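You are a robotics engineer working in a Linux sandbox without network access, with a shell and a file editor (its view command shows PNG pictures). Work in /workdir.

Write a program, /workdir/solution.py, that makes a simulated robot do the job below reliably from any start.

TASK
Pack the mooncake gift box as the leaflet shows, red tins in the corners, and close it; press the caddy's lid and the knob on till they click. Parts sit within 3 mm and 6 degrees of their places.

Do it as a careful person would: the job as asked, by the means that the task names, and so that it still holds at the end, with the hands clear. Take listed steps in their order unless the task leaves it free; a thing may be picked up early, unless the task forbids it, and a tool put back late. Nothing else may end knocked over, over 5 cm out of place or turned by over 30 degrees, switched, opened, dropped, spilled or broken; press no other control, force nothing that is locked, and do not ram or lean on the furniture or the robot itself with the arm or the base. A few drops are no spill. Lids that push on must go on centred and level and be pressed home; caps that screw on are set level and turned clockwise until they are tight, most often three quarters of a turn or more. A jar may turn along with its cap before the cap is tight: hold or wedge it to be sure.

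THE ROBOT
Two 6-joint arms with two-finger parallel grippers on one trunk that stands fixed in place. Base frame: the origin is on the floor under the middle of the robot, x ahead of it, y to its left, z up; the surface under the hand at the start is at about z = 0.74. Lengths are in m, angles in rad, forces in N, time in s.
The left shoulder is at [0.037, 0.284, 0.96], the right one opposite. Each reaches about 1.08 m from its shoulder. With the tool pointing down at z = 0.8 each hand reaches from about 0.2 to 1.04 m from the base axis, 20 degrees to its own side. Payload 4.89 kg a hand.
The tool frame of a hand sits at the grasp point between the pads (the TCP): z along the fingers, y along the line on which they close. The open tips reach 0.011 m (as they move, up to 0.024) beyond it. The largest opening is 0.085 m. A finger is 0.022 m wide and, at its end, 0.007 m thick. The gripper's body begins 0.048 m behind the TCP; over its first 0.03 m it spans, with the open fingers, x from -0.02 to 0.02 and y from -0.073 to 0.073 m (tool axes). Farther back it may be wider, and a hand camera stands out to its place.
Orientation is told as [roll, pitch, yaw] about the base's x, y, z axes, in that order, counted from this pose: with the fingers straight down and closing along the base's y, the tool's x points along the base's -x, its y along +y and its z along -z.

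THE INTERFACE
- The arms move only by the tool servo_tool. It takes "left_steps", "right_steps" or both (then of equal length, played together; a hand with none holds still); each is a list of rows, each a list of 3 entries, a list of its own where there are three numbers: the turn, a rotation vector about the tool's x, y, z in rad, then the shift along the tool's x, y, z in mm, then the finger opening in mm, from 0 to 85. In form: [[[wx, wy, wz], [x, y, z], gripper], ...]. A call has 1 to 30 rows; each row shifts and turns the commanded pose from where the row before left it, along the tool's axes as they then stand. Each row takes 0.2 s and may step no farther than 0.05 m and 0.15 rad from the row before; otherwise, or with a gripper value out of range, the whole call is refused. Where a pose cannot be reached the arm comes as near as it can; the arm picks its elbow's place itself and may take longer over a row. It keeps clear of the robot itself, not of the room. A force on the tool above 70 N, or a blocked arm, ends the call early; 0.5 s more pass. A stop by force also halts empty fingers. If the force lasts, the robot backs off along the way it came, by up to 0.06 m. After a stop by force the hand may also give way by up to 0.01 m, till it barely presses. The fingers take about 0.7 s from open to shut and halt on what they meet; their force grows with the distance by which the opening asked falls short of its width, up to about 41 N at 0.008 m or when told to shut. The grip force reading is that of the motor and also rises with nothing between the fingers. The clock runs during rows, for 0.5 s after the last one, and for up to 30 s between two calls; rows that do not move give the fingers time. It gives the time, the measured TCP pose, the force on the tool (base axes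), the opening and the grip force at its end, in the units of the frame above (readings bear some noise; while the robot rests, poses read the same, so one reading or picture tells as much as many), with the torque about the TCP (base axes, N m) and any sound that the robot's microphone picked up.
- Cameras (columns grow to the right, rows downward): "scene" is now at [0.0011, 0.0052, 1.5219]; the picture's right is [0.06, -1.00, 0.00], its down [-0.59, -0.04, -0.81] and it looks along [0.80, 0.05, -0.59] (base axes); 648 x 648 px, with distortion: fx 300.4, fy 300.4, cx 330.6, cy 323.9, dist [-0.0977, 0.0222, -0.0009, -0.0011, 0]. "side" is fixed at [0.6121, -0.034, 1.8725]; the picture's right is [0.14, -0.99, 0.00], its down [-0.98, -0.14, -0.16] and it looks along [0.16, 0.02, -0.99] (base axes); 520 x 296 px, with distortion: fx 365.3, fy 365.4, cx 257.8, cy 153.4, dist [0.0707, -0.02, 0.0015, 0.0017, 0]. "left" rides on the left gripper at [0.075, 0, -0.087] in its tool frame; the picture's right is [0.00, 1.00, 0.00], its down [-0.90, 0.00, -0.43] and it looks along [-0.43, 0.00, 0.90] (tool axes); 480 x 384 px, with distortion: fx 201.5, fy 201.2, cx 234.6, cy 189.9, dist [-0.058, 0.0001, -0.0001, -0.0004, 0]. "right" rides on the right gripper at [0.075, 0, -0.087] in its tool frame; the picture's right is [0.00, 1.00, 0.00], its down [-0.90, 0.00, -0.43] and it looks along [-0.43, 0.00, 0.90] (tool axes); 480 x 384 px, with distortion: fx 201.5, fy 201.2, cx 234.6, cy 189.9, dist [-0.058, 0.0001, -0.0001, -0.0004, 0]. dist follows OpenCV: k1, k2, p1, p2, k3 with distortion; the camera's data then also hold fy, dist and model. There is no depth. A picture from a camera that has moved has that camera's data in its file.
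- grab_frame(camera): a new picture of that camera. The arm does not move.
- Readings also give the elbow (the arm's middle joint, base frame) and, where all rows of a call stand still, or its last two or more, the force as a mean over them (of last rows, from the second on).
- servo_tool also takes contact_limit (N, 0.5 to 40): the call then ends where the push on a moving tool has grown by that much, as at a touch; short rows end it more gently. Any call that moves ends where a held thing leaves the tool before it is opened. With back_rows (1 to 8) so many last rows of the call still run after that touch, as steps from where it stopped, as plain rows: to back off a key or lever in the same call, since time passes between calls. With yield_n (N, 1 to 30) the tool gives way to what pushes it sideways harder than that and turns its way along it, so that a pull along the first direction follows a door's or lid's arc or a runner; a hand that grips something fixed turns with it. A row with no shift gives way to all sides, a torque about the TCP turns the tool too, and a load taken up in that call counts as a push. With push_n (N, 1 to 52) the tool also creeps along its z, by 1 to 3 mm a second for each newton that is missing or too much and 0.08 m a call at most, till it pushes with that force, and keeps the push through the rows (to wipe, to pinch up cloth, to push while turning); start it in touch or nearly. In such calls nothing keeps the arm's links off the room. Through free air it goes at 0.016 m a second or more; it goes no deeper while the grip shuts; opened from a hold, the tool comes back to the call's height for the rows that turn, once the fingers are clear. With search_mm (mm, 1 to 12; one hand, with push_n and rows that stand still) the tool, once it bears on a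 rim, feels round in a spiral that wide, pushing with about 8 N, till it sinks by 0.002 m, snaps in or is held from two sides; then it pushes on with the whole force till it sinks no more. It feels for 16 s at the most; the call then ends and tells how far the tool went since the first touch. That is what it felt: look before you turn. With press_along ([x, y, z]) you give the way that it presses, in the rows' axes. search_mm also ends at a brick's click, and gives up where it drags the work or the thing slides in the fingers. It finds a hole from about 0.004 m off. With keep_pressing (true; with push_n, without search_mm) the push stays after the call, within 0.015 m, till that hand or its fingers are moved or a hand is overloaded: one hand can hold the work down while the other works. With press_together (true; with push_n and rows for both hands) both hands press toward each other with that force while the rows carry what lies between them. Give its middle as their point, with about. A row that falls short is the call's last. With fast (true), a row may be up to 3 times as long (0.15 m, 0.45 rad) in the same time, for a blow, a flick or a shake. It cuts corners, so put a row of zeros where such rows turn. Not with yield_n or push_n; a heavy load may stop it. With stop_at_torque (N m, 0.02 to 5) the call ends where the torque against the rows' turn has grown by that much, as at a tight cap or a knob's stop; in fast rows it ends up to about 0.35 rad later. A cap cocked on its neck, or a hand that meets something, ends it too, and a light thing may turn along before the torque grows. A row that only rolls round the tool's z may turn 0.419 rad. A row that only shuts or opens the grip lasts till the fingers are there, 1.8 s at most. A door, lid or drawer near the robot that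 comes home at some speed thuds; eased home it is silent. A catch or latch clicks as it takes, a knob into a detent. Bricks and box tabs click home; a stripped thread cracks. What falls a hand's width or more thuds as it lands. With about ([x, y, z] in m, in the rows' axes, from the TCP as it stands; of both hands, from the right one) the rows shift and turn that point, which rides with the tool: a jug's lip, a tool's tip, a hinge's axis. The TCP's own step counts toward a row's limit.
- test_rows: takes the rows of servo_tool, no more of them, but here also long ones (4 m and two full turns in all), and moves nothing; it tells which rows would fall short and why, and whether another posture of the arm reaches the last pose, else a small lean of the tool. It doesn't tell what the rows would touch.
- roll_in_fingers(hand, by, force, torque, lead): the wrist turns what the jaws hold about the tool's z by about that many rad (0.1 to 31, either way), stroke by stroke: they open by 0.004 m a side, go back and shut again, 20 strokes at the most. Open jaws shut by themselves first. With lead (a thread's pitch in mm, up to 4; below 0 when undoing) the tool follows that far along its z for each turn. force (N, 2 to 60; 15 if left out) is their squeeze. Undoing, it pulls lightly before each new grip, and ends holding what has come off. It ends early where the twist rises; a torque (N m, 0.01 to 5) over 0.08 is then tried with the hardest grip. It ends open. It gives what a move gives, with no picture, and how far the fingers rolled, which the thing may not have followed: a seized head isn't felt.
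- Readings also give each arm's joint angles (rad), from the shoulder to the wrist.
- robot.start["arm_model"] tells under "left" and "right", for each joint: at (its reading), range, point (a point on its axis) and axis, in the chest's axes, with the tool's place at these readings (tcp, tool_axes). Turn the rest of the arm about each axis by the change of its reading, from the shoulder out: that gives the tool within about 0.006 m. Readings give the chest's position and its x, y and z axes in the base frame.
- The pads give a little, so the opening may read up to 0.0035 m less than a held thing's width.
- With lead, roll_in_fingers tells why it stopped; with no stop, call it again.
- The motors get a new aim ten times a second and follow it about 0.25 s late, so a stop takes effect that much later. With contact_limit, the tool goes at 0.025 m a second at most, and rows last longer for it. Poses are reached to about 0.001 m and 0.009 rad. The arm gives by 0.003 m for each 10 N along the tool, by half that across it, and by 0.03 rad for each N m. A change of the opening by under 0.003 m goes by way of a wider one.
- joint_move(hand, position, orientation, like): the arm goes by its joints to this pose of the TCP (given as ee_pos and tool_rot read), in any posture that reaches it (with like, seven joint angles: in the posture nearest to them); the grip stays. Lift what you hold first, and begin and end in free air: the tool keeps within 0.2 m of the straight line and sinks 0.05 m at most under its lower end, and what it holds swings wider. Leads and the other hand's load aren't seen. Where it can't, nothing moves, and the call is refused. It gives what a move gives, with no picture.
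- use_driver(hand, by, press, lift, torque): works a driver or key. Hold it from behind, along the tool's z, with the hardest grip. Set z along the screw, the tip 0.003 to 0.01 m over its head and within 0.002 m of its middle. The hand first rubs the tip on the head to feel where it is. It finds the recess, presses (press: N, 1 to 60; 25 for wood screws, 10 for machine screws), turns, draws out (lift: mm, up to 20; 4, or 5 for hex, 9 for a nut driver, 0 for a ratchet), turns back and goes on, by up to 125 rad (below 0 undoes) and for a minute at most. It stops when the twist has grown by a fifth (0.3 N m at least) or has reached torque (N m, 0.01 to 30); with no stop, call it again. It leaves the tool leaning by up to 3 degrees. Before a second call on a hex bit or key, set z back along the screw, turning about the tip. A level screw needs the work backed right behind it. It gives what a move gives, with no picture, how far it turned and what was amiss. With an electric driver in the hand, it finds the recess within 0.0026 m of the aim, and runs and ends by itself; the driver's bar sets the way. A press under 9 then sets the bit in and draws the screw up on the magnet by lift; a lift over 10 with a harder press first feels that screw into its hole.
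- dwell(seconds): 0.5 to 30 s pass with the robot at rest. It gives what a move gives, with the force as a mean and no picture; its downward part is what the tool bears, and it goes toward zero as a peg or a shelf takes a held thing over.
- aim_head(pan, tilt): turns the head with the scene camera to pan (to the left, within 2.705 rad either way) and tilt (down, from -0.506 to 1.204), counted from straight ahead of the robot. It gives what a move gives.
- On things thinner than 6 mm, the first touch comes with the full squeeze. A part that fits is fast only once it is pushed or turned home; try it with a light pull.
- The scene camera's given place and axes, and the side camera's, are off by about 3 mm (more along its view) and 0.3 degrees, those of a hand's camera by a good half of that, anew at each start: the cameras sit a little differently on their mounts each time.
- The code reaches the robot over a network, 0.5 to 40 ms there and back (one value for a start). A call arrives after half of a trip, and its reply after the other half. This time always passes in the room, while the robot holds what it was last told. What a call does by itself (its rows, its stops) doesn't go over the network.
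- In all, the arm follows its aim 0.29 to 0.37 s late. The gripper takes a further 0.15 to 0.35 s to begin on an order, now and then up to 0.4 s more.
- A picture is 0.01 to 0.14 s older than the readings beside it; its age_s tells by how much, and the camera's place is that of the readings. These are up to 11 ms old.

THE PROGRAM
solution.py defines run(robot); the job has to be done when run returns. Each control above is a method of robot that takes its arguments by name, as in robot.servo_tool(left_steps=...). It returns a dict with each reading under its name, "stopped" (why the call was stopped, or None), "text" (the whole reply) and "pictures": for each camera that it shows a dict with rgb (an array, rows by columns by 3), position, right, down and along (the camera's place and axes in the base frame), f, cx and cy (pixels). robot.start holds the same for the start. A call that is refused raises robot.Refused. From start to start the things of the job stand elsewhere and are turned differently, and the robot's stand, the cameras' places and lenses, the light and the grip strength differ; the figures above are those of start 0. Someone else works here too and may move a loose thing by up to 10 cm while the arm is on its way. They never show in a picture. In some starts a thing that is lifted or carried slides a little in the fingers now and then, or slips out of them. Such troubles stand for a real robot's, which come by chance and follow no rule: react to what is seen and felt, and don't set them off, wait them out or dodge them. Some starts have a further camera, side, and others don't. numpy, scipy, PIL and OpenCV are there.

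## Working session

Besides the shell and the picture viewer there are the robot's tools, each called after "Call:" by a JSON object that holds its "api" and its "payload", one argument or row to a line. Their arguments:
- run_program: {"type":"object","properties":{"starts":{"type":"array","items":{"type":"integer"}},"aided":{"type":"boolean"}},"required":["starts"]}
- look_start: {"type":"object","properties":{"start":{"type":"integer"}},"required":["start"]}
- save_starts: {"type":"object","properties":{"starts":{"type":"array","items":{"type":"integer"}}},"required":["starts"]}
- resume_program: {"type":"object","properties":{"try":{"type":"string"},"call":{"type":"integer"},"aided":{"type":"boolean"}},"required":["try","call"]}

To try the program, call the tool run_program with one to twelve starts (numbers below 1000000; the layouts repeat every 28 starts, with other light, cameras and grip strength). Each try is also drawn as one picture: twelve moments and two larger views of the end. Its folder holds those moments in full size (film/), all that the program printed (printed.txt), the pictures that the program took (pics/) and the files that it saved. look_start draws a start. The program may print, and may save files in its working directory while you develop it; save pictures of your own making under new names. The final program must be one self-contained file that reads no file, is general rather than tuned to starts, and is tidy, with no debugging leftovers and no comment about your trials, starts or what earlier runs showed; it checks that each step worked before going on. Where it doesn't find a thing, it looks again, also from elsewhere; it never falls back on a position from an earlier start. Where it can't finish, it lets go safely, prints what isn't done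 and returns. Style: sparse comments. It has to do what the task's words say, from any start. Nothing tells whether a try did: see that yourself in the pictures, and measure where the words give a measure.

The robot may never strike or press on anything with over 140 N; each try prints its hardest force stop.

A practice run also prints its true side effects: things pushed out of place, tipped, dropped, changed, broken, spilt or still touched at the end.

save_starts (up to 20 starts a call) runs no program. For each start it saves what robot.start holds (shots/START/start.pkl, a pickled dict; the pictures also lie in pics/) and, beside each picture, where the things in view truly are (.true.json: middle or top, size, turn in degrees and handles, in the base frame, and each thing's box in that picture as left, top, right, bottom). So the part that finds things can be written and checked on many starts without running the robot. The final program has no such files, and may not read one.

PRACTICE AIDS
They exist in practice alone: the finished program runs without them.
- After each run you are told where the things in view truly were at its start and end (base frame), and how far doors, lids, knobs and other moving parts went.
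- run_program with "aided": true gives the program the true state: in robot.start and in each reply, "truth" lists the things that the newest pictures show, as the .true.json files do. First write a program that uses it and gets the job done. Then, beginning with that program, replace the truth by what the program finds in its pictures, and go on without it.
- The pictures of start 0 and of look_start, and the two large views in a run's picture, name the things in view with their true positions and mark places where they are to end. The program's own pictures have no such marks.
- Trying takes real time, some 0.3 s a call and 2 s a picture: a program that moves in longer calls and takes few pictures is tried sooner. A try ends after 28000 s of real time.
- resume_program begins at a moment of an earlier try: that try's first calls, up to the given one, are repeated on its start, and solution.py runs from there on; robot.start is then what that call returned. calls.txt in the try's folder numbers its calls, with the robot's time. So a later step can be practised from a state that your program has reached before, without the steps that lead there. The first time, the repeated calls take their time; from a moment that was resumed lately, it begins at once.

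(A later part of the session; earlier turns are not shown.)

```bash
cd /workdir; wc -l src/*.py; cat src/a_head.py; cat src/b_xfallen.py
```

```text
   97 src/a_head.py
  288 src/b_vision.py
  213 src/b_world.py
  131 src/b_xfallen.py
  128 src/c_arm.py
  249 src/d_plan.py
  603 src/e_job.py
 1709 total
"""Packs the mooncake gift box: dividers, red tins, blue tins, tea caddy, lid."""
import contextlib
import copy
import functools
import itertools
from collections import namedtuple

import cv2
import numpy as np
from scipy.ndimage import gaussian_filter1d
from scipy.optimize import linear_sum_assignment
from scipy.spatial.transform import Rotation

X, Y, Z = np.eye(3)
DOWN = np.diag([-1.0, 1.0, -1.0])
TABLE = 0.74

# Sizes of the parts; profiles are (radius, height), and heights count from each part's foot.
BOX_RIM, BOX_FLOOR, WALL, PITCH = 0.037, 0.007, 0.0886, 0.057
CARD = np.array([0.089, 0.0013, 0.028])
RACK_FLOOR = 0.005
TIN = [(0.0219, 0.0), (0.0239, 0.0015), (0.0248, 0.031), (0.0248, 0.0435), (0.024, 0.0441)]
TIN_DOT, TIN_BAND = (0.0055, 0.0442), (0.0248, 0.031)
CAP = [(0.0246, 0.0), (0.0246, 0.0105), (0.0233, 0.012)]
CADDY, CADDY_TOP, CAP_SEAT = [(0.024, 0.0), (0.024, 0.0306)], (0.0192, 0.040), 0.032
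TEA = [(0.0235, 0.0), (0.024, 0.001), (0.0246, 0.032), (0.0246, 0.0425), (0.0233, 0.044)]
CAP_TOP = (0.0244, 0.043)
KNOB = [(0.0087, 0.0), (0.0108, 0.010), (0.0108, 0.0195)]
LID_HALF, LID_TOP, LID_DISC, LID_SEAT = 0.096, 0.0528, (0.0376, 0.054), 0.004


def turn(vector):
    return Rotation.from_rotvec(vector).as_matrix()


def rotvec(matrix):
    return Rotation.from_matrix(matrix).as_rotvec()


def heading(angle):
    return np.array([np.cos(angle), np.sin(angle), 0.0])


def wrap(angle, period=2 * np.pi):
    return (angle + period / 2) % period - period / 2


def apart(a, b):
    return float(np.hypot(*(a[:2] - b[:2])))


class Pose(namedtuple("Pose", "p R")):
    @staticmethod
    def flat(p, yaw=0.0):
        c, s = np.cos(yaw), np.sin(yaw)
        return Pose(np.array(p, float), np.array([[c, -s, 0], [s, c, 0], [0, 0, 1]]))

    @staticmethod
    def tool(p, yaw=0.0, tilt=0.0, roll=0.0):
        return Pose(np.array(p, float), Rotation.from_euler("xyz", [roll, -tilt, yaw]).as_matrix() @ DOWN)

    @property
    def yaw(self):
        return float(np.arctan2(self.R[1, 0], self.R[0, 0]))

    @property
    def lean(self):
        return float(np.arccos(np.clip(self.R[2, 2], -1, 1)))

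    @property
    def angles(self):
        """A tool's yaw, tilt and roll."""
        R = self.R @ DOWN
        return np.arctan2([R[1, 0], R[2, 0], R[2, 1]], [R[0, 0], np.hypot(R[0, 0], R[1, 0]), R[2, 2]])

    def __matmul__(self, other):
        return Pose(self.at(other.p), self.R @ other.R)

    def at(self, local):
        return np.asarray(local) @ self.R.T + self.p

    def local(self, point):
        return (point - self.p) @ self.R

    def inverse(self):
        return Pose(-self.p @ self.R, self.R.T)

    def shifted(self, by):
        return Pose(self.p + by, self.R)

    def moved(self, twist):
        return Pose(self.p + twist[:3], turn(twist[3:]) @ self.R)


def tip_length(opening):
    """How far the fingertips reach beyond the TCP."""
    return 0.0242 - 0.05715 + np.sqrt(0.05715 ** 2 - (opening / 2 - 0.006) ** 2)


# ---------------------------------------------------------------- parts that have fallen

def middle_of(kind, pose):
    return pose.at(KINDS[kind].height / 2 * Z)


def lying(kind, middle, yaw, lean):
    """A part's pose with its middle here; a divider leans sideways, other parts toward the yaw."""
    axes = turn(yaw * Z) @ turn(lean * (X if kind == "card" else Y))
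    return Pose(middle - KINDS[kind].height / 2 * axes[:, 2], axes)


def flipped(kind, pose):
    return pose @ Pose(KINDS[kind].height * Z, turn(np.pi * Y))


def come_to_rest(kind, pose):
    """The pose, set upright and on the table, in the rack or in the box where it very nearly is."""
    upright = flipped(kind, pose) if kind == "card" and pose.lean > np.pi / 2 else pose
    foot = upright.at(KINDS[kind].height * Z) - KINDS[kind].height * Z
    level = min([foot_of(kind)] + [TABLE + BOX_FLOOR] * (kind != "card"), key=lambda level: abs(foot[2] - level))
    if abs(foot[2] - level) < 0.003 and upright.lean < (0.25 if KINDS[kind].radius else 0.1):
        return Pose.flat([*foot[:2], level], upright.yaw)
    if KINDS[kind].radius:
        return lying(kind, middle_of(kind, pose), np.arctan2(pose.R[1, 2], pose.R[0, 2]), pose.lean * (pose.lean > 0.06))
    return pose


def strays(views, kind, known, near, span):
    """Spots, as (middle, yaw), that the views show in a kind's colour and that no known thing explains."""
    spec = KINDS[kind]
    steps, levels = np.arange(-span, span, GRID), TABLE + np.arange(0.003, 0.085, 0.01)
    xs, ys = near[0] + steps[abs(near[0] + steps - 0.86) < 0.33], near[1] + steps
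    cells = np.stack(np.meshgrid(levels, xs, ys, indexing="ij"), -1)[..., [1, 2, 0]]
    coloured, seen = 0.0, 0.5
    for view in views:
        alike = [corners(t.kind, t.pose) for t in known if KINDS[t.kind].colour == spec.colour and t.kind != "box"]
        free, uv = view.without(alike).free.astype(np.float32), view.project(cells)
        coloured, seen = coloured + sample(free * view.masks[spec.colour], uv), seen + sample(free, uv)
    yaws = np.arange(0, SYMMETRY.get(kind, 0.01), 0.08)
    filters = [pattern(kind, yaw, CARD[2] / 2 if kind == "card" else 0.0) for yaw in yaws]
    scores = np.array([[cv2.filter2D(level, -1, mask, borderType=cv2.BORDER_CONSTANT) for level in coloured / seen]
                       for mask in filters])
    best = scores.max((0, 1))
    peaks = np.argwhere((best == cv2.dilate(best, np.ones((9, 9)))) & (best > 0.12)).tolist()
    spots = []
    for i, j in sorted(peaks, key=lambda ij: -best[tuple(ij)])[:3]:
        yaw, level = np.unravel_index(scores[..., i, j].argmax(), scores.shape[:2])
        spots.append((cells[level, i, j], yaws[yaw]))
    return spots


def guesses(kind, middle, yaw):
    if kind == "lid":
        return [lying(kind, np.r_[middle[:2], TABLE + height], yaw, 0.0) for height in (0.03, 0.045, 0.06, 0.075)]
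    if kind == "card":
        return [lying(kind, middle, yaw, lean) for lean in (-0.8, 0.0, 0.8, np.pi / 2)]
    counts = {0.0: 1, 0.7: 4, np.pi / 2: 8, np.pi: 1}
    return [lying(kind, middle, 2 * np.pi * k / count, lean) for lean, count in counts.items() for k in range(count)]


# Each of these tells how clearly a view bears out which end of a part is its top.

def shade(view, colour, points):
    points = points[view.sees(points)]
    return -sample(view.maps[colour], view.project(points)[None]).mean() if len(points) else np.nan


def slots_show(view, kind, pose):
    return shade(view, "gold", pose.at([[x * PITCH / 2, 0, z] for x in (-1, 1) for z in (0.018, 0.021, 0.024, 0.027)]))


def band_shows(view, kind, pose):
    eye, (band, _, out) = pose.local(view.eye.p), circle(*TIN_BAND)
    facing = np.sum((eye - band) * out, 1) > 0.25 * np.linalg.norm(eye)
    return shade(view, kind, pose.at(np.vstack([band[facing], circle(0.003, TIN_DOT[1], 10 * int(eye[2] > 0.1))[0]])))


def hollow_shows(view, kind, pose):
    """The underside of the caddy's lid is dark just inside the rim."""
    eye = pose.local(view.eye.p)
    rim, ring = (shade(view, "dark", pose.at(circle(radius, CAP[-1][1] * (eye[2] > 0))[0])) for radius in (0.0232, 0.0195))
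    return eye[2] / np.linalg.norm(eye) * (0.15 - np.log(max(rim, 0.01) / max(ring, 0.01)))


def step_shows(view, kind, pose):
    """The closed caddy is a little wider at its lid."""
    eye, radius = pose.local(view.eye.p), CADDY[0][0]
    if np.hypot(*eye[:2]) < 0.4 * np.linalg.norm(eye):
        return np.nan
    step = 0.0
    for side, (sign, z) in itertools.product((1, -1), ((1, 0.038), (-1, 0.006))):
        out = heading(np.arctan2(eye[1], eye[0]) + side * np.arccos(radius / np.hypot(*eye[:2])))
        points = pose.at(radius * out + np.outer(z + np.linspace(-0.003, 0.003, 4), Z))
        *_, offset, hit = view.edges("jade", points, pose.R[:, 2], -pose.R @ out, 2.5)
        if hit.sum() < 3 or not view.sees(points).all():
            return np.nan
        step -= sign * np.median(offset[hit]) * view.pixel(points).mean()
    return np.clip(step / 0.001, -1, 1)


MARKS = {"card": slots_show, "red": band_shows, "blue": band_shows, "cap": hollow_shows, "tea": step_shows}


def marks(views, kind, pose):
    values = [value for value in (MARKS[kind](view, kind, pose) for view in views) if not np.isnan(value)]
    return np.mean(values or [-1.0]) + (0.3 if kind == "tea" else 0.001) * pose.R[2, 2]


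def find_fallen(views, kind, known, near):
    """Pose of a part that may lie anyhow near a point, with its marks on top; None if the views don't show it."""
    outline, found = KINDS[kind].outline, []
    for middle, yaw in strays(views, kind, known, near, 0.24):
        screens = [thing for thing in known if thing.kind != "rack" and thing.distance(middle) < 0.07]
        screened = [view.past(screens) for view in views]
        for guess in guesses(kind, middle, yaw):
            pose = fit(views, outline, guess, ANY_WAY, (10, 10, 10, 7)).pose
            if np.mean([shows(view, kind, pose) for view in views]) < 0.25:
                continue
            pose, support, seen = fit(screened, outline, pose, ANY_WAY, (7, 5, 4, 2.5, 2))
            own = all(np.linalg.norm(middle_of(kind, pose) - middle_of(kind, t.pose)) > 0.012 for t in known if t.kind == kind)
            if own and corners(kind, pose)[:, 2].min() > TABLE - 0.008 and np.mean([shows(v, kind, pose) for v in views]) > 0.4:
                found.append((support * min(seen + 0.3, 1), pose))
    score, pose = max(found, key=lambda pair: pair[0], default=(0, None))
    if score < 0.5:
        return None
    if kind in MARKS:
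        pose = max(pose, flipped(kind, pose), key=lambda pose: marks(views, kind, pose))
    return pose
```

```bash
cd /workdir; cat src/d_plan.py
```

```text
# ---------------------------------------------------------------- choosing grasps

# Per kind: width in the fingers, height of the fingertips over the part's foot, room to open beside it.
Hold = namedtuple("Hold", "width height room")
HOLDS = {
    "box": Hold(0.0065, 0.022, 0.010),
    "card": Hold(0.002, 0.0125, 0.009),
    "red": Hold(0.0496, 0.020, 0.007),
    "blue": Hold(0.0496, 0.020, 0.007),
    "caddy": Hold(0.048, 0.016, 0.007),
    "tea": Hold(0.0494, 0.0335, 0.007),
    "cap": Hold(0.0494, 0.002, 0.007),
    "knob": Hold(0.022, 0.008, 0.008),
    "lid": Hold(0.022, LID_TOP + 0.008, 0.008),
}
CARRY = TABLE + 0.074
TILTS = np.arange(0, 0.61, 0.1)
MEETING = np.array([0.72, 0.0, TABLE + 0.14])

# A grip's pose is the tool's, in the part's frame; a plan's turns are those of that frame at the source and the target.
Grip = namedtuple("Grip", "cost pose width room")
Plan = namedtuple("Plan", "cost arm grip first_turn last_turn")


def grips(kind, tilts=TILTS):
    """Grips from above on an upright part; the tilt gains reach."""
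    width, height, room = HOLDS[kind]
    tip = tip_length(width)
    yaws = {"lid": np.arange(6) * np.pi / 12, "box": (0.0, np.pi)}.get(kind, (0.0,))
    for tilt, yaw in itertools.product(tilts, yaws):
        tool = Pose.tool([0, 0, 0], yaw, tilt)
        pad, lowest = tool.at([0.008 * np.sin(tilt), 0, tip - 0.003]), tool.at([0.011, 0, tip])
        yield Grip(tilt, tool.shifted([-pad[0], WALL * (kind == "box") - pad[1], height - lowest[2]]), width, room)


def slanted_grips(kind):
    """Grips on a round part from any side, across it or on its ends; those that only catch its rim cost most."""
    width, height = HOLDS[kind].width, KINDS[kind].height
    levels = {"cap": [0.006, 0.009], "knob": [0.014]}.get(kind, [0.022, 0.034, 0.010, 0.041, 0.003])
    for level, tilt, aside, room in itertools.product(levels, np.arange(-12, 12) * np.pi / 12, (0, 0.007, -0.007), (0.006, 0.002)):
        tool = Pose.tool([0, 0, 0], 0.0, tilt)
        pad = tool.at([aside, 0, tip_length(width) - 0.004])
        yield Grip(25 * abs(level - height / 2) + 40 * abs(aside) + 0.3 * (room < 0.005), tool.shifted(level * Z - pad), width, room)
    for short in (-0.004, 0.01, 0.018) if height > 0.03 else ():
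        tool = Pose.tool([0, 0, 0], roll=np.pi / 2)
        yield Grip(0.9 + 20 * short, tool.shifted(height / 2 * Z - tool.at((tip_length(height) + short) * Z)), height, 0.002)


def edge_grips(card, places=(0.056, 0.066, 0.076)):
    """Grips across a lying divider at these distances from its middle; the fingers are askew on a slanted one."""
    slant = min(np.arcsin(min(abs(card.R[2, 2]), 1)), 0.55)
    skews = (0.0,) if slant < 0.06 else slant * np.array([0, 0.5, -0.5, 1, -1])
    for along, end, yaw, tilt, skew, room in itertools.product(places, (1, -1), (0, np.pi), (0, 0.3, -0.3), skews, (0.005, 0.003)):
        down = turn((np.pi / 2 + skew) * X)
        tool, width = Pose(np.zeros(3), down @ Pose.tool([0, 0, 0], yaw, tilt).R), CARD[2] * np.cos(skew)
        lowest = tool.at([0.011 * np.sign(tilt), 0, tip_length(width)])
        tips = [end * along, 0, CARD[2] / 2] - (0.002 + CARD[2] / 2 * abs(np.sin(skew))) * down[:, 2]
        yield Grip(along + 2 * abs(tilt) + abs(skew) + 0.3 * (room < 0.005), tool.shifted(tips - lowest), width, room)


def spare_grips(kind, pose):
    """Grips for a part that is to be got out of an awkward place."""
    if kind == "card":
        return list(edge_grips(pose, np.arange(0, 0.08, 0.015))) + [
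            Grip(grip.cost + abs(along) + 0.3 * (room < 0.005), grip.pose.shifted(along * X), grip.width, room)
            for grip in grips(kind) for along in np.arange(-0.08, 0.09, 0.02) for room in (grip.room, 0.003)]
    return list(slanted_grips(kind)) if KINDS[kind].radius else []


def spun(pose, angle):
    return pose @ Pose.flat([0, 0, 0], angle)


def raised(kind, pose, level=CARRY):
    """A part's pose, lifted till its lowest point is at this level."""
    return pose.shifted((level - corners(kind, pose)[:, 2].min()) * Z)


@functools.lru_cache
def hand_points(opening):
    """Points on the fingers, the gripper's body, the camera and the wrist, in the tool's frame."""
    tip, half = tip_length(opening), opening / 2
    sections = [(0.011, half, tip), (0.011, half + 0.007, tip), (0.011, half + 0.009, tip - 0.017),
                (0.011, half + 0.014, tip - 0.034), (0.019, half + 0.027, tip - 0.042), (0.02, 0.073, -0.048)]
    hand = [(a * x, b * y, z) for x, y, z in sections for a in (-1, 0, 1) for b in (-1, 1)]
    hand += itertools.product((-0.02, 0.02), (-0.025, 0, 0.025), (-0.048,))
    hand += itertools.product((0.055, 0.095), (-0.025, 0, 0.025), (-0.07, -0.1))
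    return np.vstack([hand] + [circle(0.045, z, 8)[0] for z in (-0.09, -0.12, -0.15)])


def resting_on(tool, opening, level):
    """The tool's pose, shifted so that the hand's lowest point is at this level."""
    return tool.shifted((level - tool.at(hand_points(opening))[:, 2].min()) * Z)


def tool_at(kind, site, grip):
    """The tool's pose for a part at a site; the fingers don't fit into the cells, so they stay over the box's rim."""
    tool = site @ grip.pose
    if kind in ("red", "blue") and site.lean < 0.01 and abs(site.p[2] - TABLE - BOX_FLOOR) < 0.003:
        return max(tool, resting_on(tool, grip.width, TABLE + BOX_RIM + 0.003), key=lambda pose: pose.p[2])
    return tool


def hover(tool):
    """The pose from which the fingers come down on a grip."""
    up = Z - tool.R[2, 1] * tool.R[:, 1]
    return tool.shifted((CARRY - TABLE) * up / up[2])


def clearance(tool, opening, things):
    """Least gap between the hand and the things as it comes down to a pose."""
    points = tool.at(hand_points(opening))
    if abs(tool.R[2, 1]) > 0.05:
        way = np.linspace(0, 0.4, 9)[:, None, None] * (hover(tool).p - tool.p)
        points = np.vstack([points, *(points[:12] + way)])
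    if points[:, 2].min() < TABLE - 0.003 * (tool.R[2, 2] < -0.9 and abs(tool.R[2, 1]) < 0.07):
        return -1.0
    across = tool.at([0, 0, tip_length(opening)] + np.linspace(-1, 1, 31)[:, None] * (opening / 2 + 0.007) * Y)
    return min((thing.gaps(np.vstack([points, across]) if thing.kind == "card" else points).min()
                for thing in things if apart(thing.pose.p, tool.p) < 0.32), default=1.0)


def effort(arm, tool, opening, things):
    """What it costs to take a pose among these things; infinite where it can't be taken."""
    if tool.R[2, 2] > -0.45:
        return np.inf
    strain = max(arm.strain(tool), arm.strain(tool.shifted(max(CARRY + 0.04 - tool.p[2], 0) * Z)))
    gap = clearance(tool, opening, things) if strain < np.inf else 0.0
    return strain + 40 * max(0.01 - gap, 0) + 0.5 * (1 + tool.R[2, 2] + abs(tool.R[2, 1])) if gap > 0.001 else np.inf


def best_turn(arm, kind, site, grip, room, things):
    """The cheapest of the part's equal turns at a site, as (cost, turn)."""
    return min((effort(arm, tool_at(kind, spun(site, angle), grip), grip.width + 2 * room, things), angle)
               for angle in np.arange(0, 2 * np.pi - 0.01, SYMMETRY.get(kind, np.pi / 12)))


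def usable(arms, kind, pose, choices, things):
    """The best of those grips that an arm can take on a part."""
    choices = list(choices)
    costs = [grip.cost + min(best_turn(arm, kind, pose, grip, grip.room, things)[0] for arm in arms) for grip in choices]
    return [choices[k] for k in np.argsort(costs)[:60] if costs[k] < np.inf]


def plan_move(arms, kind, source, target, things, choices=None):
    """The cheapest way for one of the arms to carry a part from source to target past the things, or None."""
    best = Plan(np.inf, None, None, 0.0, 0.0)
    for grip, arm in itertools.product(grips(kind) if choices is None else choices, arms):
        if grip.cost < best.cost:
            last, last_turn = best_turn(arm, kind, target, grip, min(grip.room, 0.0035), things)
            if grip.cost + last < best.cost:
                first, first_turn = best_turn(arm, kind, source, grip, grip.room, things)
                if grip.cost + last + first < best.cost:
                    best = Plan(grip.cost + last + first, arm, grip, first_turn, last_turn)
    return best if best.arm else None


def free_spots(kind, near, things, margin=0.025):
    """Places on the table, well apart, with room for a part and the fingers; the nearest come first."""
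    spots = np.array(list(itertools.product(np.arange(0.66, 0.98, 0.02), np.arange(-0.48, 0.52, 0.02), [TABLE])))
    length, width = KINDS[kind].half
    along = spots + np.linspace(-1, 1, 9)[:, None, None] * (length - width) * Y
    room = np.min([thing.distance(along) for thing in things], axis=(0, 1)) - KINDS[kind].radius - np.sqrt(2) * width
    chosen = []
    for spot in sorted(spots[room > margin], key=lambda spot: apart(spot, near)):
        if all(apart(spot, other) > 0.07 for other in chosen):
            chosen.append(spot)
    return [Pose.flat(spot) for spot in chosen]


def sites_on(kind, spots):
    """Ways to leave a part on these spots: standing, or else lying; a divider is laid or tipped on its side."""
    if kind == "card":
        return [raised(kind, lying(kind, spot.p, np.pi / 2, lean), TABLE) for spot in spots for lean in (np.pi / 2, 1.15, 2.0, 0.5, -0.5)]
    return spots + [lying(kind, spot.p + KINDS[kind].radius * Z, yaw, np.pi / 2)
                    for spot in spots if KINDS[kind].radius for yaw in (np.pi / 2, -np.pi / 2, np.pi)]


def plan_relocation(arms, thing, spots, things):
    """A way to move a part to one of the spots, as (plan, site), or None."""
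    kind = thing.kind
    spares = spare_grips(kind, thing.pose) if kind == "card" or not thing.stands else []
    choices = usable(arms, kind, thing.pose, [*grips(kind), *spares], things)
    for site in sites_on(kind, spots):
        plan = plan_move(arms, kind, thing.pose, site, things, choices)
        if plan:
            return plan, site


def plan_handover(arms, card, seat, things):
    """Plans for one hand to take up a flat divider and for the other to take it over, and the pose where they meet."""
    options, choices = [], usable(arms, "card", card, edge_grips(card), things)
    for (giver, taker), roll in itertools.product((arms, arms[::-1]), (0.8, 1.03)):
        meeting = Pose(MEETING, turn(-taker.side * roll * X))
        taking = plan_move([taker], "card", meeting, seat, things)
        giving = taking and plan_move([giver], "card", card, meeting, things, choices)
        options += [(giving, taking, meeting)] if giving else []
    return min(options, key=lambda option: option[0].cost + option[1].cost, default=None)


def plan_push(arms, card, things):
    """A way to push a lying divider's end out past its neighbours in the rack, as (arm, tool, shift), or None."""
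    middle, options = middle_of("card", card), []
    beside = [thing.pose for thing in things if thing.kind == "card" and thing.stands and thing.distance(middle) < 0.04]
    if not beside or abs(card.R[2, 1]) < 0.5 or middle[2] > TABLE + 0.02 or abs(card.R[:, 0] @ beside[0].R[:, 0]) < 0.96:
        return None
    things = [thing for thing in things if thing.kind != "rack"]
    for arm, sign, yaw, tilt, aside in itertools.product(arms, (1, -1), (0, np.pi), (0, 0.3, -0.3), (0, 0.005, -0.005)):
        way, tool = sign * beside[0].R[:, 0], Pose.tool([0, 0, 0], beside[0].yaw + yaw, tilt)
        start = middle - (CARD[0] + 0.017) * way + aside * beside[0].R[:, 1] - tool.at(tip_length(0.0) * Z)
        tool = resting_on(tool.shifted(start), 0.0, TABLE + RACK_FLOOR + 0.002)
        length = 0.062 - (middle - beside[0].p) @ way
        path = np.linspace(0, length, 6)[:, None] * way
        front = middle + CARD[0] * way + path
        blocked = sum(np.mean(thing.distance(front) < 0.012) for thing in things if thing.kind != "card")
        cost = max(effort(arm, tool.shifted(by), 0.0, things) for by in path) + 3 * blocked + 10 * abs(aside)
        options += [(cost, arm, tool, path[-1])] * bool(cost < np.inf and length > 0.02)
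    return min(options, key=lambda option: option[0])[1:] if options else None


def within_reach(arms, kind, seat):
    choices = grips(kind, (0.0, 0.2) if kind == "card" else (0.4,))
    return any(best_turn(arm, kind, seat, grip, 0.0, [])[0] < 0.15 for grip in choices for arm in arms)


def rim_of(thing):
    ring = corners(thing.kind, thing.pose)[:12]
    return np.linspace(ring, np.roll(ring, 1, axis=0), 6).reshape(-1, 3)


def plan_box_shift(arms, box, places, things):
    """The least shift and turn that brings the box's places within reach, as (pose, things in the way), or None."""
    steps = np.arange(-0.1, 0.101, 0.01)
    moves = sorted(itertools.product(steps[steps < 0.005], steps, (0.0, 0.2, -0.2, 0.4, -0.4)),
                   key=lambda move: np.hypot(*move[:2]) + 0.05 * abs(move[2]))
    places = sorted(places, key=lambda place: -box.at(place.seat.p)[0])
    best = (np.inf, None)
    for x, y, yaw in moves:
        cost = np.hypot(x, y) + 0.05 * abs(yaw)
        if cost >= best[0]:
            break
        path = [Thing("box", Pose.flat(box.p + [part * x, part * y, 0], box.yaw + part * yaw)) for part in (0.35, 0.7, 1)]
        blocking = [t for t in things if min(step.distance(rim_of(t)).min() for step in path) < 0.004]
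        cost += sum(np.inf if t.kind in ("card", "rack", "lid") else 0.02 for t in blocking)
        if cost < best[0] and all(within_reach(arms, place.kind, path[-1].pose @ place.seat) for place in places):
            best = (cost, (path[-1].pose, blocking))
    return best[1]
```

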